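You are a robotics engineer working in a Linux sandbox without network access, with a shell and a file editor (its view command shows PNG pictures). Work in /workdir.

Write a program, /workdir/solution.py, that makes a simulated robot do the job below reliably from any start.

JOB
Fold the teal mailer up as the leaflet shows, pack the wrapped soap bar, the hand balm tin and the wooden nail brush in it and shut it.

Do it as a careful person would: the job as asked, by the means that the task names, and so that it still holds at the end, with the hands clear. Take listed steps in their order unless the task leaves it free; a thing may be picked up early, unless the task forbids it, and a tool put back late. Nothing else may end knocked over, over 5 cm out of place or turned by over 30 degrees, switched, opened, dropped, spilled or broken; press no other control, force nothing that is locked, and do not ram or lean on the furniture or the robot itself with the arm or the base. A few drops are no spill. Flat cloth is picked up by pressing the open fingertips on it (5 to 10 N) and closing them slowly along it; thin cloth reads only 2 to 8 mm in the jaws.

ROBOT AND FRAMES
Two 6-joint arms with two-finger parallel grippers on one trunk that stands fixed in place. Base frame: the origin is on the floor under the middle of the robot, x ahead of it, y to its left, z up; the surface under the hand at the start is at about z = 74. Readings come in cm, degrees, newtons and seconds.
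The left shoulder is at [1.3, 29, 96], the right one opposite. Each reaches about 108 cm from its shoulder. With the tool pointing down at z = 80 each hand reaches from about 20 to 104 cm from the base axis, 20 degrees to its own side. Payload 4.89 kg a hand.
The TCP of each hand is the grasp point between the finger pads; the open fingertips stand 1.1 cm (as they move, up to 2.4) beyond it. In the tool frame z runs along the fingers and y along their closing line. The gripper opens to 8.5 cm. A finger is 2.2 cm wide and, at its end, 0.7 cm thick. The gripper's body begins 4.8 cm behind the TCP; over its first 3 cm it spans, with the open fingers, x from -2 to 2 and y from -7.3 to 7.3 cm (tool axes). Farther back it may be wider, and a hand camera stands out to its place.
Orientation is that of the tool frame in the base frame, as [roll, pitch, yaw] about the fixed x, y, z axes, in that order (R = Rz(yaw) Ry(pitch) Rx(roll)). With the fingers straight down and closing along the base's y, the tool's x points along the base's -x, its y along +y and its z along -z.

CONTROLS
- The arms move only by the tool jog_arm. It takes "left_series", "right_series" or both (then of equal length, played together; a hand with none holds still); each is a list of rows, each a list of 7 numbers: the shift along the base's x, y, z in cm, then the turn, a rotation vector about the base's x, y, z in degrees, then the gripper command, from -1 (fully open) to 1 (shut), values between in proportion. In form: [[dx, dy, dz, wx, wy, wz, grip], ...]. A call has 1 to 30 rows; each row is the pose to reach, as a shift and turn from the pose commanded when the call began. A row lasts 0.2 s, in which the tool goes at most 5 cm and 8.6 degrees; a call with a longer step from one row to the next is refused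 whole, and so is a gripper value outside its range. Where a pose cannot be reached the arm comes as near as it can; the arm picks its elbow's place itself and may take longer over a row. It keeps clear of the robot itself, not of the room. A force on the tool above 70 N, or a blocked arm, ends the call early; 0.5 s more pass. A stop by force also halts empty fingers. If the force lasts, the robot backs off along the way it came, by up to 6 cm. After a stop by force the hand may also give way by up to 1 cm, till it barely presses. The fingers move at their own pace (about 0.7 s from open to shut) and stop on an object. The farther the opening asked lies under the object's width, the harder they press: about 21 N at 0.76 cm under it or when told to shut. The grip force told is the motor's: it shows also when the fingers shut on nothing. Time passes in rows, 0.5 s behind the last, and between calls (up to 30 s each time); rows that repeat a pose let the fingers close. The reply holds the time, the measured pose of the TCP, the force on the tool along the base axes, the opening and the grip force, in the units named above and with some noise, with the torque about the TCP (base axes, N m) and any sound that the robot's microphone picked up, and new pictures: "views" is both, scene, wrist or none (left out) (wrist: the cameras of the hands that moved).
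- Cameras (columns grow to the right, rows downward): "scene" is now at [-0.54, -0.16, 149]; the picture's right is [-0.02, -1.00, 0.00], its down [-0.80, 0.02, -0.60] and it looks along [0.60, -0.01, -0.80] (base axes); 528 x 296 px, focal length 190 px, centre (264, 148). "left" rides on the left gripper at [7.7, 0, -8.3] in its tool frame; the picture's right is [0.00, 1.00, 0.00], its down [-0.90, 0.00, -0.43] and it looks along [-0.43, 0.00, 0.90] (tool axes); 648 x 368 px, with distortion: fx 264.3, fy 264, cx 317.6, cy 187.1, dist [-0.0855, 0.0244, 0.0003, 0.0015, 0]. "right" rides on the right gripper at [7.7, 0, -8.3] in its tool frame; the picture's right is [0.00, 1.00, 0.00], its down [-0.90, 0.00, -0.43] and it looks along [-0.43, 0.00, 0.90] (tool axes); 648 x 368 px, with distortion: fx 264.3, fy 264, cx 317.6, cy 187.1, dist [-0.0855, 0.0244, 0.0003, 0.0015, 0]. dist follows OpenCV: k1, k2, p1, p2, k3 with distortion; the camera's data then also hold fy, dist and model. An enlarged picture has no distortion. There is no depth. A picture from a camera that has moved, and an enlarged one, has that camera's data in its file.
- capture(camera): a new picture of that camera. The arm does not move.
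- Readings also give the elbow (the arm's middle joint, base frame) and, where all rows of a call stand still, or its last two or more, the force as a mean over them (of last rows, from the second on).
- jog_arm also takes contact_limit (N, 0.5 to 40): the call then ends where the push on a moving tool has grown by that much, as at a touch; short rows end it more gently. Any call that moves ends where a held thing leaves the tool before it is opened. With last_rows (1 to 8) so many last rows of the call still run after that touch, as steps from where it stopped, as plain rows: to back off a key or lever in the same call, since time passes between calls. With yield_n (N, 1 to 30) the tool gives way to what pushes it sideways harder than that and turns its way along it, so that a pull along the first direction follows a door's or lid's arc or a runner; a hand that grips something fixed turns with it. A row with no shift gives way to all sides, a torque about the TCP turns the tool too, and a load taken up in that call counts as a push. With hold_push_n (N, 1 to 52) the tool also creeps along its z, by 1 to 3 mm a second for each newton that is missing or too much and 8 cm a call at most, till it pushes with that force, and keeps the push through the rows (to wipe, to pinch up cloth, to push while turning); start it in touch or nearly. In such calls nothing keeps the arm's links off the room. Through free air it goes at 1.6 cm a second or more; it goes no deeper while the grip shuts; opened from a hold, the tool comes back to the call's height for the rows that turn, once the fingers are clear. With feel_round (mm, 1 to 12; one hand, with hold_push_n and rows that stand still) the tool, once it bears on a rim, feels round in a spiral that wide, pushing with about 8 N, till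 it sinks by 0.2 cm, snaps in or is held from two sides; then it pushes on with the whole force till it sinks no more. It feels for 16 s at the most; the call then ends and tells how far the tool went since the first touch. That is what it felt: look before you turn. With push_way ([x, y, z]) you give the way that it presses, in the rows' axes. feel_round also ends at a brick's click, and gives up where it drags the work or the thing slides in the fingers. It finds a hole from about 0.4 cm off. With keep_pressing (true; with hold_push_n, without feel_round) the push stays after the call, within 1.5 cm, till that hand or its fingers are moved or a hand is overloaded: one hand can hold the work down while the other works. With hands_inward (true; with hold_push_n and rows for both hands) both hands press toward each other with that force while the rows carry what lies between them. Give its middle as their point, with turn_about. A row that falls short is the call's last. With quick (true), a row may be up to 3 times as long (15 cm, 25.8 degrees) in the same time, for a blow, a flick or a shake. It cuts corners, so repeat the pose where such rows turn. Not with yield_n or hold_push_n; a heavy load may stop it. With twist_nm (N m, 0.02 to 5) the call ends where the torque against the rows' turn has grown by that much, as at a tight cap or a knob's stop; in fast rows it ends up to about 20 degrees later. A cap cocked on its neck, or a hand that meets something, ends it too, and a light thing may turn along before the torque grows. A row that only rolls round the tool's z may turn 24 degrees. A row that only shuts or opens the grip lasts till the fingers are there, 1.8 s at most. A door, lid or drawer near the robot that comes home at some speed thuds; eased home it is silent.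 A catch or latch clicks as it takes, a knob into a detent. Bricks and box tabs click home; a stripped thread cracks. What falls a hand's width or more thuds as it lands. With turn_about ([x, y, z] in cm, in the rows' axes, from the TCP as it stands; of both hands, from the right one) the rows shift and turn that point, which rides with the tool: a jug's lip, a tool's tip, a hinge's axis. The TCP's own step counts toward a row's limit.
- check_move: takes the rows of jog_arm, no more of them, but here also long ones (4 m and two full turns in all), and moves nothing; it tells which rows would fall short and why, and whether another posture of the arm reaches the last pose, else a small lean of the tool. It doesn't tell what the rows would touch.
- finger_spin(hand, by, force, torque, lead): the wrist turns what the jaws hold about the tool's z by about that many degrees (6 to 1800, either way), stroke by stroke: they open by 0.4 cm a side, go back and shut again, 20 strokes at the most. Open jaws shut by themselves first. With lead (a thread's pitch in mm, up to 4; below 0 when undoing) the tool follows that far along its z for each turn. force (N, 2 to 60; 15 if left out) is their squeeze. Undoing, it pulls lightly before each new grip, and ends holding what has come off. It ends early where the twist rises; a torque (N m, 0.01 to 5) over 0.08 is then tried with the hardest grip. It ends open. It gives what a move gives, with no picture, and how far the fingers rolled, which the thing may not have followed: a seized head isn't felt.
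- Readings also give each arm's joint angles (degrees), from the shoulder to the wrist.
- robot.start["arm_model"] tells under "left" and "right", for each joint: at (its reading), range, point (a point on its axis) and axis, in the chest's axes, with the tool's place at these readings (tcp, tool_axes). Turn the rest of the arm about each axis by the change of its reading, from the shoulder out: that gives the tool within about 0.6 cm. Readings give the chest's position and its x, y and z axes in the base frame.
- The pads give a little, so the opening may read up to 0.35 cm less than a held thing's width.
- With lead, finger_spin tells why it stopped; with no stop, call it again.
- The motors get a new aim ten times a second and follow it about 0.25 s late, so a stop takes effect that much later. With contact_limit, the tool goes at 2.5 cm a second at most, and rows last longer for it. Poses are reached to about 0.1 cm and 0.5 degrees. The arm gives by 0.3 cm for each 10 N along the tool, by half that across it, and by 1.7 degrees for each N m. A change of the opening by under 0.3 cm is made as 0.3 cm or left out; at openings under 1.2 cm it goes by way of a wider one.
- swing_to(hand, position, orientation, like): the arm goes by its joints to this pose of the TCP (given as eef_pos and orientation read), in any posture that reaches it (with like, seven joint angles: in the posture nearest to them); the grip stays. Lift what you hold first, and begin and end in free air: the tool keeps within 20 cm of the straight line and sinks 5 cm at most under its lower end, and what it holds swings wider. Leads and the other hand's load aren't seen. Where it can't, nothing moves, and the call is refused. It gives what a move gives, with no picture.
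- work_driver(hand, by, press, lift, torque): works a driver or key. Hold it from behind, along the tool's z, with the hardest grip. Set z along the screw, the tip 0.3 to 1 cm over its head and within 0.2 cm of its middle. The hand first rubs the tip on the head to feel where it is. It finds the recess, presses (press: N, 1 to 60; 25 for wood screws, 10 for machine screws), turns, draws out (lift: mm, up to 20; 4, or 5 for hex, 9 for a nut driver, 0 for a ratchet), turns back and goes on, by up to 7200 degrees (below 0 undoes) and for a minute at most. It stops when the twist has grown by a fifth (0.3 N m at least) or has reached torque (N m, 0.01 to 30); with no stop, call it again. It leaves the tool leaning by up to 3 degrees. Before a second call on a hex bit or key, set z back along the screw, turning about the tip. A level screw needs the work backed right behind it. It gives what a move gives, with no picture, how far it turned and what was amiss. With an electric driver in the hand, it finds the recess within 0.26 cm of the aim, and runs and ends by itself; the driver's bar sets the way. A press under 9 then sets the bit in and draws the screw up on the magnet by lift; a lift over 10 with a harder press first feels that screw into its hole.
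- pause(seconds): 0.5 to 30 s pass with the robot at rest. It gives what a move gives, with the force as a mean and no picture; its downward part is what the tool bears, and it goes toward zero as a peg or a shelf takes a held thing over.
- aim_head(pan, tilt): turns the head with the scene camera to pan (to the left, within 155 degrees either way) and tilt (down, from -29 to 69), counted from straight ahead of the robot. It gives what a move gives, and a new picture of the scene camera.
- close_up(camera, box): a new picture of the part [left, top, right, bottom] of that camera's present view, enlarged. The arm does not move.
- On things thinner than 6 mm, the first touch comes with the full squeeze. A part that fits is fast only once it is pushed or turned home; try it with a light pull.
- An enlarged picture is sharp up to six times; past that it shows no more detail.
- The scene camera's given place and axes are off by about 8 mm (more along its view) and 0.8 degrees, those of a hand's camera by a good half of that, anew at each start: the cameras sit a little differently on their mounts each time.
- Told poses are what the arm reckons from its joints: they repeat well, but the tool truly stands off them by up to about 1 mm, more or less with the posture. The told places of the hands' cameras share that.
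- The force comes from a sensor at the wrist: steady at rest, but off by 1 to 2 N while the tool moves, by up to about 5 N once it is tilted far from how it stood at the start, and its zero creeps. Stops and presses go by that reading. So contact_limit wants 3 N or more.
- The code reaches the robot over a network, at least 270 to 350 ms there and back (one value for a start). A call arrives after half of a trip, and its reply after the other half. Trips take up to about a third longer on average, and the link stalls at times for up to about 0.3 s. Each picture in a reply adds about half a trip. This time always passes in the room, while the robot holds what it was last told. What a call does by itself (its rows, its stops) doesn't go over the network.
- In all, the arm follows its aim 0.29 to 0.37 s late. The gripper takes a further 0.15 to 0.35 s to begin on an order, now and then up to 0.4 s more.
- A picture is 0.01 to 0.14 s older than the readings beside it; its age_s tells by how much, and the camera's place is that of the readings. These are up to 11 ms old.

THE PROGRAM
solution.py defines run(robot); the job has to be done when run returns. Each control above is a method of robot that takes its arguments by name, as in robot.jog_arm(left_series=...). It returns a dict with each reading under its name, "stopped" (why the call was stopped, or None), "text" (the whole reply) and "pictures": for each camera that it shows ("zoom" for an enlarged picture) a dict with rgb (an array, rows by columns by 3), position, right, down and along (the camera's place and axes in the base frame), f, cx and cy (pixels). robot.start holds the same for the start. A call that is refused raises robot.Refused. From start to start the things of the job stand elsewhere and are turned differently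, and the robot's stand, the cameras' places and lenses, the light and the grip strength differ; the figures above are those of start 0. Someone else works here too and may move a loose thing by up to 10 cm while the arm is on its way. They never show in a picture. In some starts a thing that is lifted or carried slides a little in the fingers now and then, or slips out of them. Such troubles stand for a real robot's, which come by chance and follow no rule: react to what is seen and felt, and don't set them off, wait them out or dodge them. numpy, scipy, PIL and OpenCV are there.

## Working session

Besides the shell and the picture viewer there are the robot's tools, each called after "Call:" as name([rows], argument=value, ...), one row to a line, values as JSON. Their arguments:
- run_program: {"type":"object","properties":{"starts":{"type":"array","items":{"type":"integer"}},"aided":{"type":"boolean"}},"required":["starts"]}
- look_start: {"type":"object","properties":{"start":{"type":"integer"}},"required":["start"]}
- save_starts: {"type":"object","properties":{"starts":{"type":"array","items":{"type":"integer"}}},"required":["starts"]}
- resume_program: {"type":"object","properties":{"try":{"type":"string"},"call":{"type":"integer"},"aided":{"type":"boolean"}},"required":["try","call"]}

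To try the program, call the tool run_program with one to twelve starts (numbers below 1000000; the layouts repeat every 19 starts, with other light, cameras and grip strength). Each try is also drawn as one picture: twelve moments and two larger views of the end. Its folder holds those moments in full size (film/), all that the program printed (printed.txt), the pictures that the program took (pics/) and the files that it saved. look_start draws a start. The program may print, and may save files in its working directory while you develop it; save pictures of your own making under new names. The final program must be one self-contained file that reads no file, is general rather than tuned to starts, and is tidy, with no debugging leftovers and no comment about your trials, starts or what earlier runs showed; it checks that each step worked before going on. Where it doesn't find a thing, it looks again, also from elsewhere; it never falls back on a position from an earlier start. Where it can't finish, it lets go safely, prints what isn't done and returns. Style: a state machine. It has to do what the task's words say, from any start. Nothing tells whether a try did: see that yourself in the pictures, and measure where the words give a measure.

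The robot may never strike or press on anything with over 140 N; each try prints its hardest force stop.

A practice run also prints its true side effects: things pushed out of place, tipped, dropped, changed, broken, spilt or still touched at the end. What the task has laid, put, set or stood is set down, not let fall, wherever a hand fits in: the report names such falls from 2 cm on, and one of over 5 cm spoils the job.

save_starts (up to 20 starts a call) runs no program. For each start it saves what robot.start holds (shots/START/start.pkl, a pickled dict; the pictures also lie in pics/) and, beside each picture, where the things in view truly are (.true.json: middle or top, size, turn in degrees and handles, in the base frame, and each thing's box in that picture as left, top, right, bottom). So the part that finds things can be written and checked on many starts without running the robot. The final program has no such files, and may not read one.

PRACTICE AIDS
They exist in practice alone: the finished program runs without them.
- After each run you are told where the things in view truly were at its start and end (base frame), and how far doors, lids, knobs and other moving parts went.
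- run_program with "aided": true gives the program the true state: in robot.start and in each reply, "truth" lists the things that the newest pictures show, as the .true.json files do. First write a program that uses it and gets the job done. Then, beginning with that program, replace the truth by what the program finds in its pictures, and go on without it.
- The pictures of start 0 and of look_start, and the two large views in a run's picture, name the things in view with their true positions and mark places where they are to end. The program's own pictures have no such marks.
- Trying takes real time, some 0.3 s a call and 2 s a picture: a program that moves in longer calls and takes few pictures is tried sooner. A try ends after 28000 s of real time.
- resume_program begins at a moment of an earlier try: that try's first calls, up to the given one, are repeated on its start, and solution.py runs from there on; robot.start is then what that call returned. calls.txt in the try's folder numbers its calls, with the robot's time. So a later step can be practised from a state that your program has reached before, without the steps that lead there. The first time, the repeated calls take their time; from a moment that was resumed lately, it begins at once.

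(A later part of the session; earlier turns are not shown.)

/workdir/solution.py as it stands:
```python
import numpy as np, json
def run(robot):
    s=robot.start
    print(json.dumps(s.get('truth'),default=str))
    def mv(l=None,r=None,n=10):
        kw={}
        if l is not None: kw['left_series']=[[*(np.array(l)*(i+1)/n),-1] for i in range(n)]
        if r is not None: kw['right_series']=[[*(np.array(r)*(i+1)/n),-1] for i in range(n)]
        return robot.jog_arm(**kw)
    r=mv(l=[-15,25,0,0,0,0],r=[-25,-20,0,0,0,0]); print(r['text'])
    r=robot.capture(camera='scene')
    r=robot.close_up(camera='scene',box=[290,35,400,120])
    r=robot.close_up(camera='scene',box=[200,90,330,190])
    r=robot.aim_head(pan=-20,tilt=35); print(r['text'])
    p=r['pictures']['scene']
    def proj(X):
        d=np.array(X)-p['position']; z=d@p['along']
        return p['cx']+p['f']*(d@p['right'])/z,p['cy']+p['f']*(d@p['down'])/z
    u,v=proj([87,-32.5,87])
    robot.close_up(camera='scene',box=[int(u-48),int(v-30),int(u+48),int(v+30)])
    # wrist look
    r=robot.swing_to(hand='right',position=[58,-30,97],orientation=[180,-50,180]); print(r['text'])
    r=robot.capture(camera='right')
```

View /workdir/runs/003_start12/film.png

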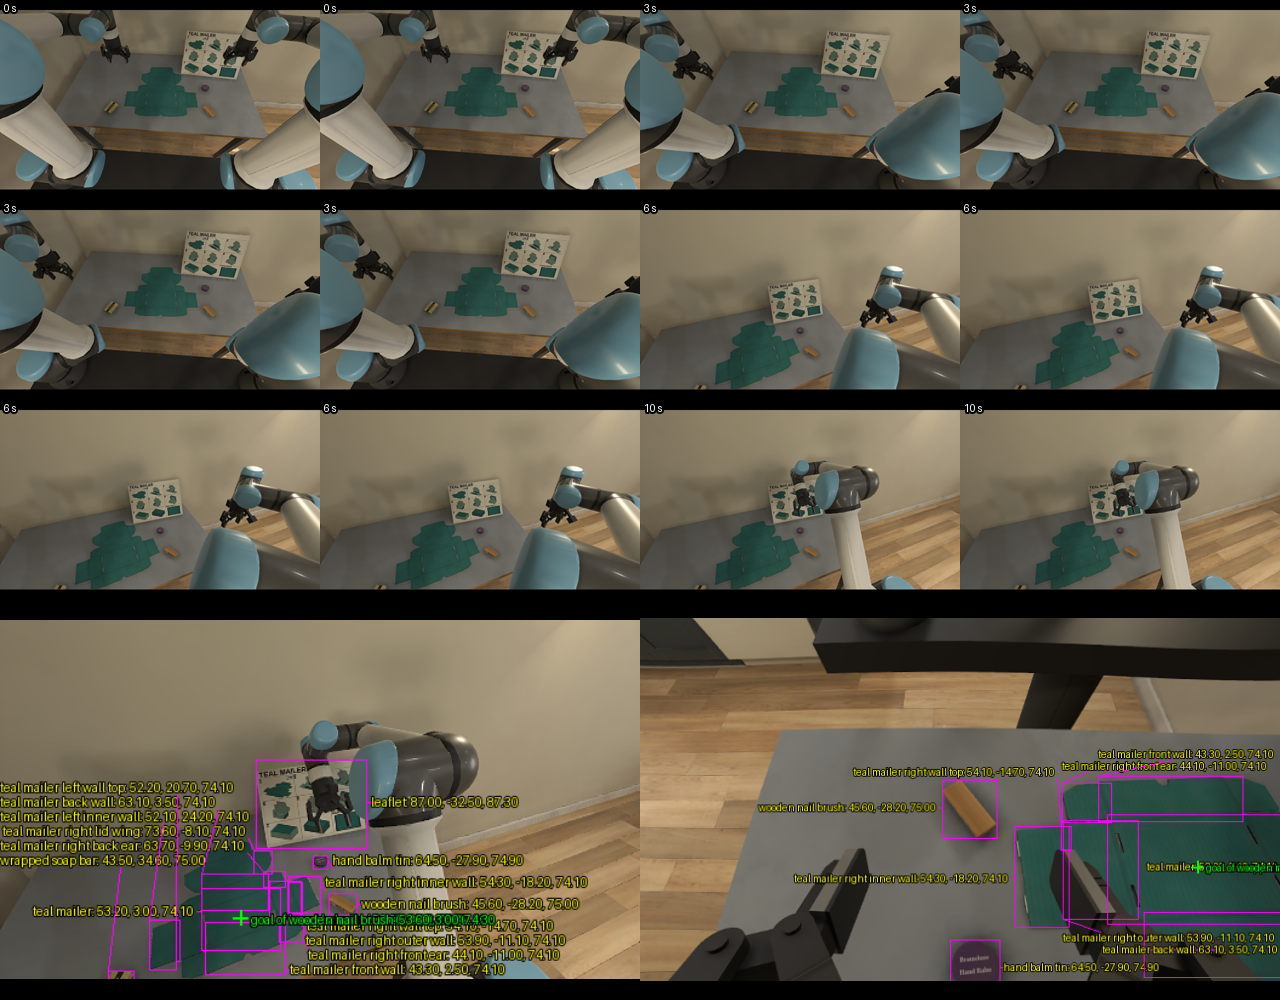

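```bash
cd /workdir; python3 -c "
from PIL import Image
a=Image.open('runs/003_start12/pics/006_zoom.png'); a.resize((1584,888),Image.LANCZOS).save('dev/a.png')
a=Image.open('runs/003_start12/pics/004_zoom.png'); a.resize((1584,888),Image.LANCZOS).save('dev/b.png')"; head -c 6000 runs/003_start12/printed.txt
```

```text
[{"name": "teal mailer", "centre": [53.2, 3.0, 74.1], "size": [21.6, 13.3, 0.3], "yaw": -87.0, "tilt": 0, "foot_top_z": [74.0, 74.3]}, {"name": "wrapped soap bar", "centre": [43.5, 34.6, 75.0], "size": [7.8, 5.0, 2.0], "yaw": -22.0, "tilt": 0, "foot_top_z": [74.0, 76.0]}, {"name": "teal mailer inside", "top": [53.6, 3.0, 74.3], "size": [17.2, 10.6], "yaw": -87.0}, {"name": "hand balm tin", "centre": [64.5, -27.9, 74.9], "size": [5.3, 5.3, 1.9], "yaw": 95.0, "tilt": 0, "foot_top_z": [74.0, 75.9]}, {"name": "wooden nail brush", "centre": [45.6, -28.2, 75.0], "size": [8.4, 3.2, 2.0], "yaw": -145.0, "tilt": 0, "foot_top_z": [74.0, 76.0]}, {"name": "teal mailer left inner wall", "centre": [52.1, 24.2, 74.1], "handles": [[51.9, 26.6, 74.1]], "moves": "turns", "axis": [1.0, 0.05, 0.0], "pivot": [52.2, 21.0, 74.1], "now": 0.0, "shut_open": [90.0, 0.0]}, {"name": "teal mailer left wall top", "centre": [52.2, 20.7, 74.1], "moves": "turns", "axis": [1.0, 0.05, 0.0], "pivot": [52.3, 20.3, 74.1], "now": 0.0, "shut_open": [90.0, 0.0]}, {"name": "teal mailer left back ear", "centre": [62.2, 17.0, 74.1], "handles": [[61.7, 19.4, 74.1]], "moves": "turns", "axis": [1.0, 0.05, 0.0], "pivot": [62.6, 14.0, 74.1], "now": 0.0, "shut_open": [90.0, 0.0]}, {"name": "teal mailer left outer wall", "centre": [52.4, 17.1, 74.1], "moves": "turns", "axis": [1.0, 0.05, 0.0], "pivot": [52.6, 13.8, 74.1], "now": 0.0, "shut_open": [90.0, 0.0]}, {"name": "teal mailer left lid wing", "centre":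 [72.3, 16.2, 74.1], "handles": [[73.6, 18.6, 74.1]], "moves": "turns", "axis": [1.0, 0.05, 0.0], "pivot": [72.1, 13.7, 74.1], "now": 0.0, "shut_open": [90.0, 0.0]}, {"name": "teal mailer left front ear", "centre": [42.7, 16.0, 74.1], "handles": [[43.0, 18.4, 74.1]], "moves": "turns", "axis": [1.0, 0.05, 0.0], "pivot": [42.7, 13.0, 74.1], "now": -0.0, "shut_open": [90.0, 0.0]}, {"name": "teal mailer right inner wall", "centre": [54.3, -18.2, 74.1], "handles": [[54.4, -20.6, 74.1]], "moves": "turns", "axis": [-1.0, -0.05, 0.0], "pivot": [54.1, -15.0, 74.1], "now": 0.0, "shut_open": [90.0, 0.0]}, {"name": "leaflet", "centre": [87.0, -32.5, 87.3], "size": [42.0, 19.3, 26.5], "yaw": -94.0, "tilt": 0, "foot_top_z": [74.0, 100.5]}, {"name": "teal mailer right wall top", "centre": [54.1, -14.7, 74.1], "moves": "turns", "axis": [-1.0, -0.05, 0.0], "pivot": [54.1, -14.3, 74.1], "now": 0.0, "shut_open": [90.0, 0.0]}, {"name": "teal mailer back wall", "centre": [63.1, 3.5, 74.1], "moves": "turns", "axis": [0.05, -1.0, 0.0], "pivot": [59.8, 3.4, 74.1], "now": -0.0, "shut_open": [90.0, 0.0]}, {"name": "teal mailer right outer wall", "centre": [53.9, -11.1, 74.1], "moves": "turns", "axis": [-1.0, -0.05, 0.0], "pivot": [53.8, -7.8, 74.1], "now": 0.0, "shut_open": [90.0, 0.0]}]
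time: 2.9
left_eef_pos: [44.12, 52.76, 99.9]
left_orientation: [-179.9, 0.2, -179.8]
left_contact_force: [0.0, -0.2, -0.3]
left_torque: [0.04, 0.0, 0.04]
left_width: 8.53
left_grasp_force: 0.1
left_joint angles: [-35.7, -13.1, 0.0, 123.0, 109.9, 89.8, -35.5]
left_elbow: [-1.4, 35.8, 137.41]
right_eef_pos: [34.28, -55.21, 102.12]
right_orientation: [179.9, 0.2, -179.9]
right_contact_force: [0.8, 0.5, -0.2]
right_torque: [-0.08, 0.14, 0.0]
right_width: 8.53
right_grasp_force: 0.0
right_joint angles: [-50.6, -28.7, 0.0, 128.9, 100.2, 89.8, -50.8]
right_elbow: [-6.38, -25.8, 133.3]
left joints allow a turn about the tool's z of: [140.0, -210.0]
right joints allow a turn about the tool's z of: [220.0, -120.0]
chest position: [0.0, 0.0, 96.0]
chest axes: [[1.0, 0.0, 0.0], [0.0, 1.0, 0.0], [0.0, 0.0, 1.0]]
head pan, tilt: [4.4, 54.0]
time: 6.2
left_eef_pos: [44.14, 52.76, 99.89]
left_orientation: [180.0, 0.1, -179.8]
left_contact_force: [0.1, 0.0, -0.7]
left_torque: [-0.02, 0.01, 0.04]
left_width: 8.53
left_grasp_force: 0.1
left_joint angles: [-35.5, -13.1, 0.0, 122.9, 110.0, 90.0, -35.3]
left_elbow: [-1.4, 35.8, 137.41]
right_eef_pos: [34.3, -55.22, 102.14]
right_orientation: [180.0, 0.0, -179.9]
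right_contact_force: [0.8, 0.6, -0.3]
right_torque: [-0.1, 0.13, 0.0]
right_width: 8.53
right_grasp_force: 0.1
right_joint angles: [-50.4, -28.6, 0.0, 128.9, 100.2, 90.0, -50.5]
right_elbow: [-6.39, -25.9, 133.31]
chest position: [0.0, 0.0, 96.0]
chest axes: [[1.0, 0.0, 0.0], [0.0, 1.0, 0.0], [0.0, 0.0, 1.0]]
head pan, tilt: [-20.0, 34.9]
time: 9.6
left_eef_pos: [44.12, 52.77, 99.91]
left_orientation: [180.0, 0.1, -179.8]
left_contact_force: [0.3, 0.2, -0.3]
left_torque: [-0.02, 0.04, 0.03]
left_width: 8.53
left_grasp_force: 0.1
left_joint angles: [-35.5, -13.1, 0.0, 122.9, 109.9, 90.0, -35.3]
left_elbow: [-1.4, 35.8, 137.41]
right_eef_pos: [58.04, -29.96, 96.99]
right_orientation: [-179.7, -50.0, 180.0]
right_contact_force: [-0.5, -4.5, -6.0]
right_torque: [0.37, 0.55, -0.52]
right_width: 8.53
right_grasp_force: 0.2
right_joint angles: [-1.0, 37.5, 0.0, 66.5, 54.0, 91.0, -0.6]
right_elbow: [31.89, -41.81, 129.69]
chest position: [0.01, 0.01, 96.0]
chest axes: [[1.0, 0.0004, 0.0], [-0.0004, 1.0, 0.0], [0.0, 0.0, 1.0]]
head pan, tilt: [-20.0, 34.9]
```

View /workdir/dev/a.png

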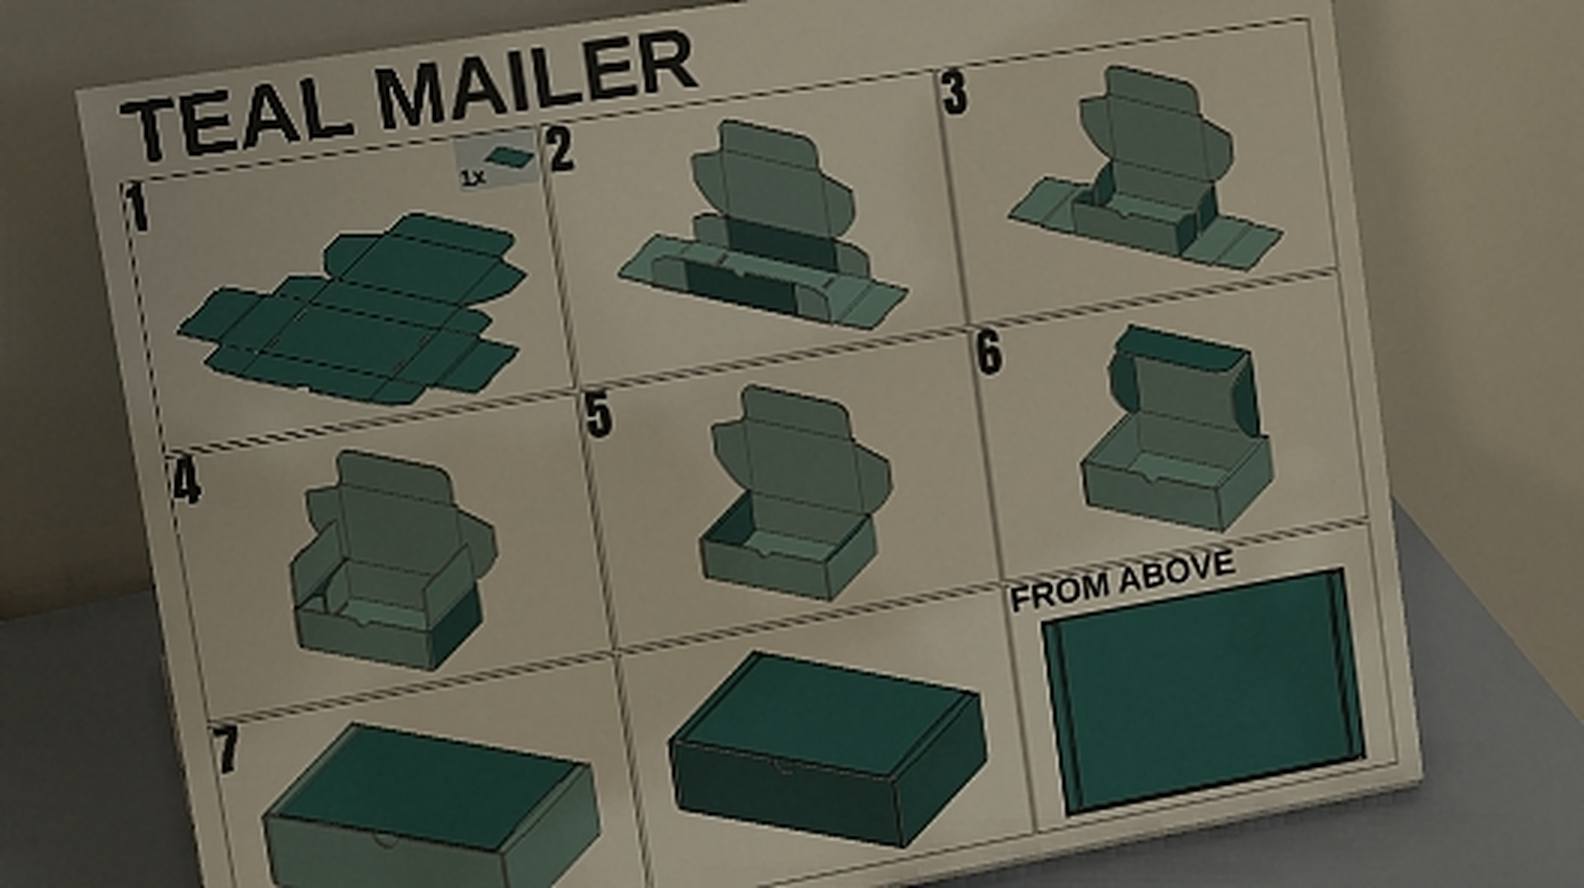

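View /workdir/dev/b.png

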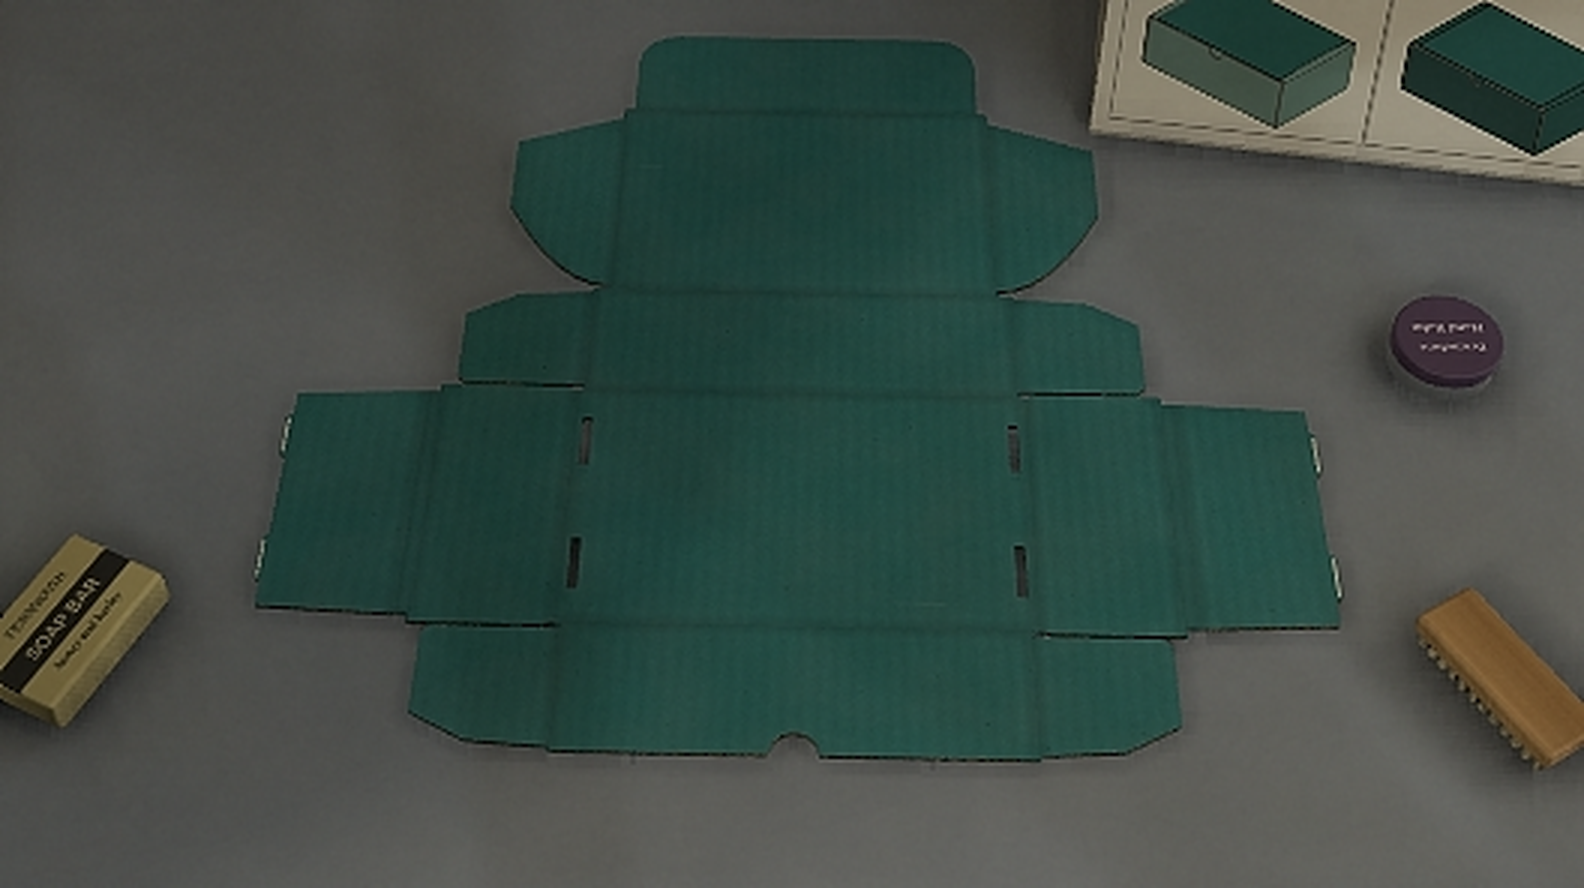

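```bash
cd /workdir; cat > dev/geo.py <<'E'
import json,pickle,numpy as np,collections
A=collections.defaultdict(list)
for s in range(19):
    T={}
    for c in ['scene','left','right']:
        for t in json.load(open(f'shots/{s}/pics/000_{c}.true.json'))['things']:
            T.setdefault(t['name'],t)
    m=T['teal mailer']; c=np.array(m['centre']); th=np.radians(m['yaw']+90)
    R=np.array([[np.cos(th),-np.sin(th),0],[np.sin(th),np.cos(th),0],[0,0,1]])
    for n,t in T.items():
        if 'moves' in t:
            A[n].append(np.r_[R.T@(np.array(t['pivot'])-c),R.T@(np.array(t['centre'])-c),R.T@np.array(t['axis']),R.T@(np.array(t['handles'][0])-c) if 'handles' in t else [np.nan]*3])
    A['inside'].append(np.r_[R.T@(np.array(T['teal mailer inside']['top'])-c)])
np.set_printoptions(precision=2,suppress=True,linewidth=200)
for n in sorted(A): print(f'{n:32s}',len(A[n]),np.mean(A[n],0))
E
python3 dev/geo.py; python3 -c "import scipy,cv2,numpy; print(scipy.__version__,cv2.__version__,numpy.__version__)"; pip list 2>/dev/null; which gcc g++ cc
```

```text
inside                           19 [ 0.39 -0.01  0.2 ]
teal mailer back wall            14 [ 6.64  0.02  0.    9.92  0.02  0.    0.   -1.    0.     nan   nan   nan]
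teal mailer front wall           12 [-6.65 -0.01  0.   -9.87 -0.01  0.   -0.    1.    0.     nan   nan   nan]
teal mailer left back ear        16 [ 9.97 10.49  0.    9.76 13.49  0.    1.    0.    0.    9.37 15.93  0.  ]
teal mailer left front ear       14 [-9.97 10.5   0.   -9.78 13.5   0.    1.    0.    0.   -9.38 15.94  0.  ]
teal mailer left inner wall      17 [-0.01 18.01  0.   -0.01 21.21  0.    1.    0.    0.   -0.   23.64  0.  ]
teal mailer left lid wing        13 [19.47  9.69  0.   19.78 12.14  0.    1.   -0.    0.   21.2  14.51  0.  ]
teal mailer left outer wall      16 [ 0.01 10.83  0.   -0.01 14.1   0.    1.    0.    0.     nan   nan   nan]
teal mailer left wall top        17 [-0.01 17.33  0.   -0.01 17.69  0.    1.    0.    0.     nan   nan   nan]
teal mailer lid                  11 [13.12  0.    0.   19.64  0.03  0.   -0.   -1.    0.     nan   nan   nan]
teal mailer right back ear       8 [  9.96 -10.49   0.     9.78 -13.49   0.    -1.     0.     0.     9.37 -15.94   0.  ]
teal mailer right front ear      11 [ -9.97 -10.5    0.    -9.76 -13.5    0.    -1.    -0.     0.    -9.34 -15.95   0.  ]
teal mailer right inner wall     13 [ -0.   -18.01   0.    -0.01 -21.21   0.    -1.     0.     0.    -0.01 -23.65   0.  ]
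teal mailer right lid wing       8 [ 19.48  -9.68   0.    19.78 -12.12   0.    -1.     0.     0.    21.19 -14.5    0.  ]
teal mailer right outer wall     11 [ -0.03 -10.83   0.    -0.03 -14.09   0.    -1.     0.     0.      nan    nan    nan]
teal mailer right wall top       13 [ -0.02 -17.33   0.    -0.01 -17.68   0.    -1.     0.     0.      nan    nan    nan]
teal mailer tuck flap            9 [26.09  0.08  0.   29.02  0.07  0.    0.   -1.    0.   31.1   0.07  0.  ]
1.16.1 4.12.0 2.3.5which: no gcc in (/usr/local/sbin:/usr/local/bin:/usr/sbin:/usr/bin:/sbin:/bin)
which: no g++ in (/usr/local/sbin:/usr/local/bin:/usr/sbin:/usr/bin:/sbin:/bin)
which: no cc in (/usr/local/sbin:/usr/local/bin:/usr/sbin:/usr/bin:/sbin:/bin)
```

```bash
cd /workdir
cat > dev/lib0.py <<'E'
import numpy as np, json
from scipy.spatial.transform import Rotation as Rot
np.set_printoptions(precision=2,suppress=True,linewidth=200)
def unit(v):
    v=np.array(v,float); return v/np.linalg.norm(v)
def frame(z,x):
    z=unit(z); x=np.array(x,float); x=unit(x-z*(x@z)); return np.c_[x,np.cross(z,x),z]
def tipz(w):
    a=3.7-(8.53-w)/2; return 1.1+np.sqrt(5.75**2-a*a)-4.4
def Rz(d): return Rot.from_euler('z',d,degrees=True).as_matrix()
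def Rx(d): return Rot.from_euler('x',d,degrees=True).as_matrix()
def Ry(d): return Rot.from_euler('y',d,degrees=True).as_matrix()
def gcmd(w): return float(np.clip(1-2*w/8.53,-1,1))
class Rig:
    def __init__(s,robot):
        s.robot=robot; s.r=robot.start; s.cmd={}; s.T={}; s.n=0
        for h in('left','right'):
            s.sync(h); 
        s.w={h:(0 if s.r[h+'_width']<0.3 else s.r[h+'_width']) for h in('left','right')}
        s.take(s.r)
    def meas(s,h): return np.array(s.r[h+'_eef_pos']),Rot.from_euler('xyz',s.r[h+'_orientation'],degrees=True).as_matrix()
    def sync(s,h): s.cmd[h]=s.meas(h)
    def take(s,r):
        s.r=r; s.new={}
        for t in r.get('truth') or []: s.T[t['name']]=t; s.new[t['name']]=t
    def box(s):
        m=s.T['teal mailer']; s.c=np.array([*m['centre'][:2],74.0]); s.B=Rz(m['yaw']+90)
    def W(s,p): return s.c+s.B@np.array(p,float)
    def pose(s,tip,z,x,w=0):
        R=s.B@frame(z,x); return (s.W(tip)-R[:,2]*tipz(w),R,w)
    def tip(s,h):
        p,R=s.meas(h); return s.B.T@(p+R[:,2]*tipz(s.r[h+'_width'])-s.c)
    def f(s,h): return s.B.T@np.array(s.r[h+'_contact_force'])
    def say(s,tag=''):
        print(f"[{s.n}] {tag}",*[f"| {h[0]} tip {s.tip(h)} F {s.f(h)} w {s.r[h+'_width']}" for h in('left','right')],s.r.get('stopped') or '',*[f'{k}:{v}' for k,v in s.r.items() if 'sound' in k or 'heard' in k])
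    def angles(s,tag=''):
        m=s.new.get('teal mailer')
        print('   ',tag,{n.replace('teal mailer ','').replace('left','L').replace('right','R'):t['now'] for n,t in s.new.items() if 'now' in t and abs(t['now'])>0.3},m and (m['centre'],m['yaw'],m['tilt']))
    def call(s,name,**kw):
        s.n+=1; s.take(getattr(s.robot,name)(**kw)); return s.r
    def look(s,tag='',at=(0,0,3),half=30):
        p=s.r.get('pictures',{}).get('scene') or getattr(s,'sc',None)
        if p is None: p=s.call('capture',camera='scene')['pictures']['scene']
        s.sc=p
        d=s.W(at)-p['position']; z=d@p['along']; u=p['cx']+p['f']*(d@p['right'])/z; v=p['cy']+p['f']*(d@p['down'])/z; k=half*p['f']/z
        s.call('close_up',camera='scene',box=[int(u-k),int(v-k*.56),int(u+k),int(v+k*.56)]); s.angles(f'[{s.n}] '+tag)
    def go(s,left=None,right=None,step=4.0,turn=7.5,hold=0,**kw):
        paths={h:([p] if isinstance(p,tuple) else p) for h,p in(('left',left),('right',right)) if p is not None}
        K=max(len(p) for p in paths.values()); rows={h:[] for h in paths}
        last={h:(*s.cmd[h],s.w[h]) for h in paths}
        for k in range(K):
            tg={h:p[min(k,len(p)-1)] for h,p in paths.items()}
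            rv={h:Rot.from_matrix(tg[h][1]@last[h][1].T).as_rotvec() for h in paths}
            n=max(1,*[int(np.ceil(max(np.linalg.norm(tg[h][0]-last[h][0])/step,np.degrees(np.linalg.norm(rv[h]))/turn))) for h in paths])
            for h in paths:
                for i in range(1,n+1):
                    t=i/n; rows[h].append((last[h][0]+(tg[h][0]-last[h][0])*t,Rot.from_rotvec(rv[h]*t).as_matrix()@last[h][1],last[h][2]+(tg[h][2]-last[h][2])*t))
            last=tg
        for h in paths: rows[h]+=[rows[h][-1]]*hold
        N=len(next(iter(rows.values())))
        for a in range(0,N,30):
            arg={}
            for h in paths:
                p0,R0=s.cmd[h]
                arg[h+'_series']=[[*map(float,p-p0),*map(float,Rot.from_matrix(R@R0.T).as_rotvec(degrees=True)),gcmd(w)] for p,R,w in rows[h][a:a+30]]
            s.call('jog_arm',**arg,**kw)
            for h in paths:
                e=rows[h][a:a+30][-1]; s.cmd[h]=e[:2]; s.w[h]=e[2]
                if s.r['stopped'] or 'hold_push_n' in kw: s.sync(h)
                elif np.linalg.norm(s.meas(h)[0]-e[0])>1.0: print('SHORT',h,s.meas(h)[0]-e[0],s.r['text'][-300:])
            if s.r['stopped']: break
        return s.r
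    def here(s,h): return (*s.cmd[h],s.w[h])
    def shift(s,h,d): return (s.cmd[h][0]+s.B@np.array(d,float),s.cmd[h][1],s.w[h])
E
cat > dev/e1.py <<'E'
def run(robot):
    g=Rig(robot); g.box()
    D=(0,0,-1)
    zl=(0.45,-0.45,-1)
    g.go(left=g.pose((2,4,12),(0,-0.7,-1),(-1,0,0)),right=g.pose((-14.5,-5,12),D,(-1,0,0))); g.say('above')
    g.go(left=g.pose((2,4,1.5),(0,-0.7,-1),(-1,0,0)),right=g.pose((-15.2,-5,1.5),D,(0,-1,0))); g.say('low')
    r=g.go(left=g.shift('left',(0,0,-2)),contact_limit=4,step=0.2); g.say('touchL'); print(r['text'])
    r=g.go(left=g.here('left'),hold=5,hold_push_n=12,keep_pressing=True); g.say('press'); print(r['text'])
    r=g.go(right=g.shift('right',(0,0,-2)),contact_limit=4,step=0.15); g.say('touchR')
    g.go(right=g.shift('right',(0,0,0.05)),hold=2); g.say('up')
    g.look()
    r=g.go(right=g.shift('right',(2.5,0,0)),contact_limit=4,step=0.12); g.say('edge')
    t0=g.tip('right')
    L=6.45
    for a in(10,20,30,45,60):
        ar=np.radians(a); 
        g.go(right=g.pose(t0+np.array([L*(1-np.cos(ar))+0.05,0,L*np.sin(ar)]),D,(0,-1,0)),step=0.3,hold=2); g.say(f'a{a}'); g.look()
E
cat dev/lib0.py dev/e1.py > solution.py
cat > dev/mont.py <<'E'
import sys,glob,os
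from PIL import Image,ImageDraw
run=sorted(glob.glob('/workdir/runs/*'),key=os.path.getmtime)[-1] if sys.argv[1]=='last' else glob.glob('/workdir/runs/'+sys.argv[1]+'*')[0]
pat=sys.argv[2] if len(sys.argv)>2 else 'zoom'
fs=[f for f in sorted(glob.glob(run+'/pics/*.png')) if any(p in os.path.basename(f) for p in pat.split(','))]
if len(sys.argv)>3: fs=eval('fs['+sys.argv[3]+']')
cols=int(sys.argv[4]) if len(sys.argv)>4 else 3
sc=float(sys.argv[5]) if len(sys.argv)>5 else 1
w,h=int(528*sc),int(296*sc)
M=Image.new('RGB',(w*cols,h*((len(fs)+cols-1)//cols)))
for i,f in enumerate(fs):
    im=Image.open(f).convert('RGB').resize((w,h),Image.LANCZOS).point(lambda v:255*(v/255)**0.7); ImageDraw.Draw(im).text((3,3),os.path.basename(f),fill='yellow'); M.paste(im,(i%cols*w,i//cols*h))
M.save('/workdir/dev/m.png'); print(run,len(fs))
E
```

```text
(no output)
```

Call:
run_program(starts=[12], aided=true)

```text
start 12: the program ran to its end; ended at 37 s after 19 calls; force stops 0; side effects: gift box is still touched; picture: runs/004_start12/film.png
truly, at the start (base frame, cm): teal mailer middle [53.2, 3.0, 74.1], turned -87.0 degrees; wrapped soap bar middle [43.5, 34.6, 75.0], turned -22.0 degrees; teal mailer inside top [53.6, 3.0, 74.3], turned -87.0 degrees; hand balm tin middle [64.5, -27.9, 74.9], turned 95.0 degrees; wooden nail brush middle [45.6, -28.2, 75.0], turned -145.0 degrees; teal mailer left inner wall middle [52.1, 24.2, 74.1], turned to 0.0 degrees (shut 90.0, open 0.0); teal mailer left wall top middle [52.2, 20.7, 74.1], turned to 0.0 degrees (shut 90.0, open 0.0); teal mailer left back ear middle [62.2, 17.0, 74.1], turned to 0.0 degrees (shut 90.0, open 0.0); teal mailer left outer wall middle [52.4, 17.1, 74.1], turned to 0.0 degrees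 (shut 90.0, open 0.0); teal mailer left lid wing middle [72.3, 16.2, 74.1], turned to 0.0 degrees (shut 90.0, open 0.0); teal mailer left front ear middle [42.7, 16.0, 74.1], turned to -0.0 degrees (shut 90.0, open 0.0); teal mailer right inner wall middle [54.3, -18.2, 74.1], turned to 0.0 degrees (shut 90.0, open 0.0); leaflet middle [87.0, -32.5, 87.3], turned -94.0 degrees; teal mailer right wall top middle [54.1, -14.7, 74.1], turned to 0.0 degrees (shut 90.0, open 0.0); teal mailer back wall middle [63.1, 3.5, 74.1], turned to -0.0 degrees (shut 90.0, open 0.0); teal mailer right outer wall middle [53.9, -11.1, 74.1], turned to 0.0 degrees (shut 90.0, open 0.0)
truly, at the end (base frame, cm): teal mailer middle [53.3, 2.8, 74.1], turned -87.0 degrees; wrapped soap bar middle [43.5, 34.6, 75.0], turned -22.0 degrees; teal mailer inside top [53.7, 2.8, 74.3], turned -87.0 degrees; wooden nail brush middle [45.6, -28.2, 75.0], turned -145.0 degrees; teal mailer front wall middle [43.4, 2.3, 74.1], turned to 0.0 degrees (shut 90.0, open 0.0); teal mailer left outer wall middle [52.5, 16.9, 74.2], turned to 0.0 degrees (shut 90.0, open 0.0); teal mailer back wall middle [63.2, 3.3, 74.1], turned to 0.0 degrees (shut 90.0, open 0.0); teal mailer left back ear middle [62.3, 16.8, 74.2], turned to 0.0 degrees (shut 90.0, open 0.0); teal mailer right front ear middle [44.2, -11.2, 74.2], turned to 0.0 degrees (shut 90.0, open 0.0); teal mailer left wall top middle [52.3, 20.4, 74.2], turned to -0.0 degrees (shut 90.0, open 0.0); teal mailer left front ear middle [42.8, 15.7, 74.2], turned to 0.0 degrees (shut 90.0, open 0.0); teal mailer right outer wall middle [54.0, -11.3, 74.1], turned to 0.0 degrees (shut 90.0, open 0.0); teal mailer left inner wall middle [52.1, 24.0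, 74.2], turned to -0.0 degrees (shut 90.0, open 0.0); teal mailer right wall top middle [54.2, -14.9, 74.1], turned to 0.0 degrees (shut 90.0, open 0.0); teal mailer lid middle [72.9, 3.8, 74.1], turned to -0.0 degrees (shut 90.0, open 0.0); teal mailer left lid wing middle [72.4, 16.0, 74.2], turned to 0.0 degrees (shut 90.0, open 0.0)
truly, parts that move: teal mailer left inner wall turns from 90 (shut) to 0 (open) degrees: 0 at the start, 0 to 0 on the way, -0 at the end; teal mailer left wall top turns from 90 (shut) to 0 (open) degrees: 0 at the start, 0 to 0 on the way, -0 at the end; teal mailer left back ear turns from 90 (shut) to 0 (open) degrees: 0 at the start, 0 to 0 on the way, 0 at the end; teal mailer left outer wall turns from 90 (shut) to 0 (open) degrees: 0 at the start, 0 to 0 on the way, 0 at the end; teal mailer left lid wing turns from 90 (shut) to 0 (open) degrees: 0 at the start, 0 to 0 on the way, 0 at the end; teal mailer left front ear turns from 90 (shut) to 0 (open) degrees: -0 at the start, -0 to -0 on the way, 0 at the end; teal mailer right inner wall turns from 90 (shut) to 0 (open) degrees: 0 at the start, 0 to 0 on the way, 0 at the end; teal mailer right wall top turns from 90 (shut) to 0 (open) degrees: 0 at the start, 0 to 0 on the way, 0 at the end
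r tip [-15.2   -5.03   1.47] F [-0.18  0.31  1.2 ] w 0.0 
time: 11.3
left_eef_pos: [54.98, 8.3, 76.39]
left_orientation: [-144.8, -0.1, -177.3]
left_contact_force: [-1.5, 4.8, 9.7]
left_mean force: [-1.5, 4.03, 8.06]
left_still pressing with: 12
left_torque: [-0.1, 0.03, 0.0]
left_width: 0.0
left_grasp_force: 30.4
left_joint angles: [7.4, 35.2, 0.0, 120.6, 162.7, 55.4, 12.3]
left_elbow: [30.21, 38.19, 130.69]
right_eef_pos: [38.29, -2.81, 77.89]
right_orientation: [179.9, -0.2, -87.4]
right_contact_force: [-0.2, 0.3, 1.2]
right_mean force: [-0.26, -0.12, 0.77]
right_torque: [-0.04, -0.02, 0.0]
right_width: 0.0
right_grasp_force: 31.3
right_joint angles: [35.3, 24.2, 0.0, 122.3, 146.3, 90.2, -57.4]
right_elbow: [19.79, -31.41, 134.8]
left joints allow a turn about the tool's z of: [180.0, -160.0]
chest position: [-0.02, 0.01, 96.0]
chest axes: [[1.0, 0.0, 0.0002], [0.0, 1.0, -0.0001], [-0.0002, 0.0001, 1.0]]
head pan, tilt: [4.4, 54.0]
[5] touchR | l tip [2.03 3.73 0.41] F [0.16 4.9  9.6 ] w 0.0 | r tip [-15.2   -5.01  -0.04] F [-0.59  0.13 -0.2 ] w 0.0 stopped in row 13 (right hand): the force on the tool changed by as much as was asked; the commanded pose now lies on the row's line, as far along as the tool got
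[6] up | l tip [2.03 3.73 0.41] F [0.13 4.3  9.7 ] w 0.0 | r tip [-15.2   -5.    -0.04] F [-0.28  0.32 -0.1 ] w 0.0 
    [8]  {} ([53.3, 2.8, 74.1], -87.0, 0)
[9] edge | l tip [2.03 3.72 0.39] F [-0.2   3.92 11.8 ] w 0.0 | r tip [-13.46  -4.99   0.19] F [ 1.7  -0.09  3.9 ] w 0.0 stopped in row 17 (right hand): the force on the tool changed by as much as was asked; the commanded pose now lies on the row's line, as far along as the tool got
[10] a10 | l tip [2.03 3.72 0.39] F [-0.02  3.41 11.4 ] w 0.0 | r tip [-13.48  -5.07   1.12] F [-0.8   0.04 -0.7 ] w 0.0 
    [11]  {} ([53.3, 2.8, 74.1], -87.0, 0)
[12] a20 | l tip [2.03 3.72 0.39] F [-0.01  3.71 11.2 ] w 0.0 | r tip [-13.17  -5.05   2.18] F [-0.43 -0.48 -0.8 ] w 0.0 
    [13]  {} ([53.3, 2.8, 74.1], -87.0, 0)
[14] a30 | l tip [2.03 3.72 0.39] F [ 0.17  3.2  11.6 ] w 0.0 | r tip [-12.69  -5.02   3.21] F [-0.53 -0.57 -0.7 ] w 0.0 
    [15]  {} ([53.3, 2.8, 74.1], -87.0, 0)
[16] a45 | l tip [2.04 3.71 0.39] F [-0.15  2.91 11.4 ] w 0.0 | r tip [-11.7   -5.03   4.53] F [-0.14 -0.79  0.  ] w 0.0 
    [17]  {} ([53.3, 2.8, 74.1], -87.0, 0)
[18] a60 | l tip [2.04 3.71 0.39] F [-0.04  3.11 11.7 ] w 0.0 | r tip [-10.4   -5.05   5.58] F [-0.83 -0.56 -0.2 ] w 0.0 
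    [19]  {} ([53.3, 2.8, 74.1], -87.0, 0)
```

```bash
cd /workdir; head -c 1800 runs/004_start12/printed.txt; python3 dev/mont.py last zoom 0:2 2 1.6
```

```text
[1] above | l tip [ 1.94  3.98 11.97] F [-0.17  0.61 -0.1 ] w 0.0 | r tip [-14.63  -5.    11.98] F [-0.3   0.02  0.  ] w 0.0 
[2] low | l tip [2.01 3.99 1.5 ] F [ 0.02  0.3  -0.6 ] w 0.0 | r tip [-15.17  -5.03   1.47] F [0.21 0.19 0.6 ] w 0.0 
[3] touchL | l tip [1.97 4.   0.52] F [0.33 0.58 0.9 ] w 0.0 | r tip [-15.18  -5.03   1.46] F [-0.2  -0.09  1.1 ] w 0.0 stopped in row 8 (left hand): the force on the tool changed by as much as was asked; the commanded pose now lies on the row's line, as far along as the tool got
time: 9.0
left_eef_pos: [54.9, 8.49, 76.5]
left_orientation: [-144.9, -0.2, -177.3]
left_contact_force: [0.3, 0.6, 0.9]
left_torque: [-0.12, -0.02, 0.01]
left_width: 0.0
left_grasp_force: 30.1
left_joint angles: [7.2, 34.9, 0.0, 120.8, 162.4, 55.4, 12.1]
left_elbow: [30.11, 38.31, 130.8]
right_eef_pos: [38.31, -2.81, 77.88]
right_orientation: [179.9, -0.2, -87.4]
right_contact_force: [-0.2, -0.1, 1.1]
right_torque: [0.02, -0.03, 0.01]
right_width: 0.0
right_grasp_force: 30.5
right_joint angles: [35.3, 24.2, 0.0, 122.3, 146.3, 90.2, -57.4]
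right_elbow: [19.79, -31.41, 134.8]
left joints allow a turn about the tool's z of: [180.0, -160.0]
chest position: [0.0, 0.0, 96.0]
chest axes: [[1.0, 0.0, 0.0], [0.0, 1.0, 0.0], [0.0, 0.0, 1.0]]
head pan, tilt: [4.4, 54.0]
stopped in row 8 (left hand): the force on the tool changed by as much as was asked; the commanded pose now lies on the row's line, as far along as the tool got
[4] press | l tip [2.04 3.8  0.41] F [-1.25  4.87  9.7 ] w 0.0 | r tip [-15.2   -5.03   1.47] F [-0.18  0.31  1.2 ] w 0.0 
time: 11.3
left_eef_pos: [54.98, 8.3, 76.39]
left_orientation: [-144.8, -0.1, -177.3]
left_contact_force: [-1.5, 4.8, 9.7]
left_mean force: [-1.5, 4.03, 8.06]
left_still pressing with: 12
left_torque: [-0.1, 0.03, 0.0]
le/workdir/runs/004_start12 2
```

View /workdir/dev/m.png

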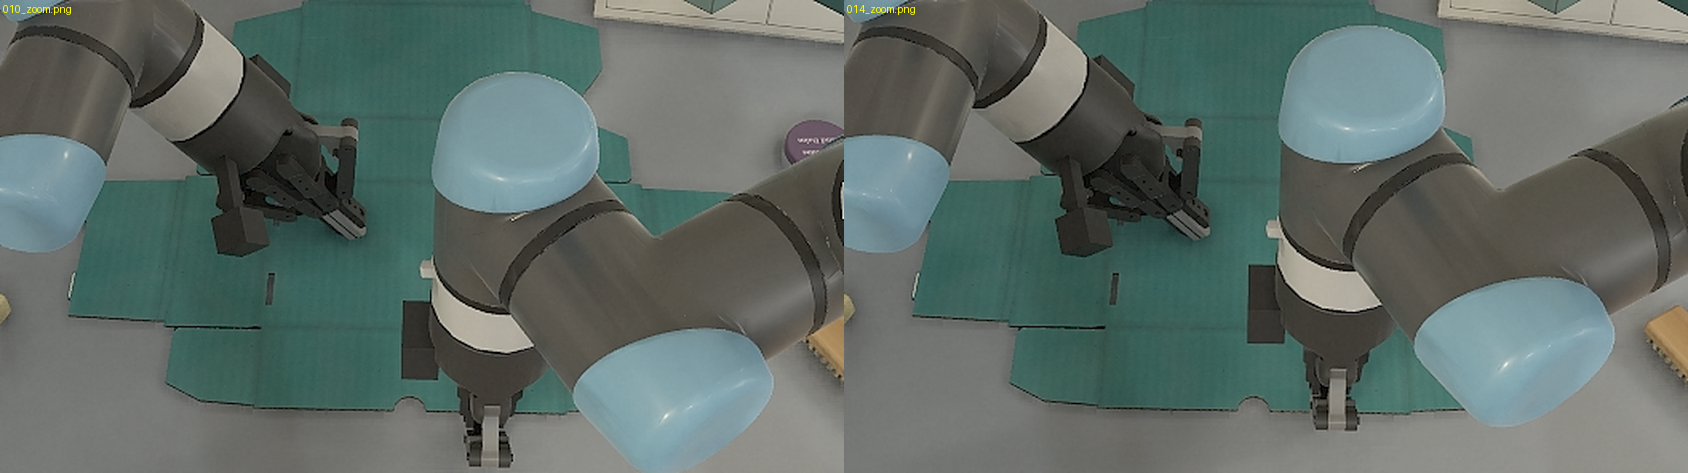

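```bash
cd /workdir; cat > dev/e2.py <<'E'
def zoom(g,P,half):
    p=g.sc
    d=np.array(P)-p['position']; z=d@p['along']; u=p['cx']+p['f']*(d@p['right'])/z; v=p['cy']+p['f']*(d@p['down'])/z; k=half*p['f']/z
    g.call('close_up',camera='scene',box=[int(u-k),int(v-k*.56),int(u+k),int(v+k*.56)])
def run(robot):
    g=Rig(robot); g.box()
    g.sc=robot.start['pictures']['scene']
    cam=g.sc['position']
    P=np.array([45,0,112.]); v=unit(P-cam)
    g.go(left=g.shift('left',(-5,25,0)))
    for x in (v,np.cross(v,(0,1,0))):
        for w in(0,8.53):
            R=frame((0,1,0),x)
            g.go(right=(P,R,w),hold=4); print(g.r['right_eef_pos'],g.r['right_orientation'],g.r['right_joint angles'])
            zoom(g,P-np.array([0,8,0]),17); 
            if w==0: zoom(g,P,7)
    # probe table
    D=(0,0,-1)
    spot=np.array([-19.,-4,0])
    g.go(right=g.pose(spot+(0,0,15),D,(-1,0,0)))
    def probe(spot,z,x,w=0):
        g.go(right=g.pose(spot+(0,0,2),z,x,w),hold=1)
        g.go(right=g.shift('right',(0,0,-3.5)),contact_limit=3,step=0.12)
        a=g.tip('right')[2]; f=g.f('right')
        g.go(right=g.shift('right',(0,0,-0.2)),hold=3)
        print('probe',spot,np.array(z),x,w,'z',round(a,3),f,'then',round(g.tip('right')[2],3),g.f('right'),g.r['right_width'])
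        g.go(right=g.shift('right',(0,0,2)))
    spot=np.array([-15.5,-8,0])
    for a in(0,10,25,45,60):
        t=np.radians(a); probe(spot,(0,np.sin(t),-np.cos(t)),(-1,0,0))
    for a in(10,25,45,60):
        t=np.radians(a); probe(spot,(0,np.sin(t),-np.cos(t)),(0,-np.cos(t),-np.sin(t)) if 0 else (0,np.cos(t),np.sin(t)))
    g.go(right=g.pose((0,0,10),D,(-1,0,0)))
    probe(np.array([0,0,0.]),D,(-1,0,0))
    probe(np.array([0,-21,0.]),D,(-1,0,0))
    probe(np.array([0,0,0.]),D,(-1,0,0),8.53)
    probe(np.array([0,0,0.]),D,(-1,0,0),4)
E
cat dev/lib0.py dev/e2.py > solution.py
```

```text
(no output)
```

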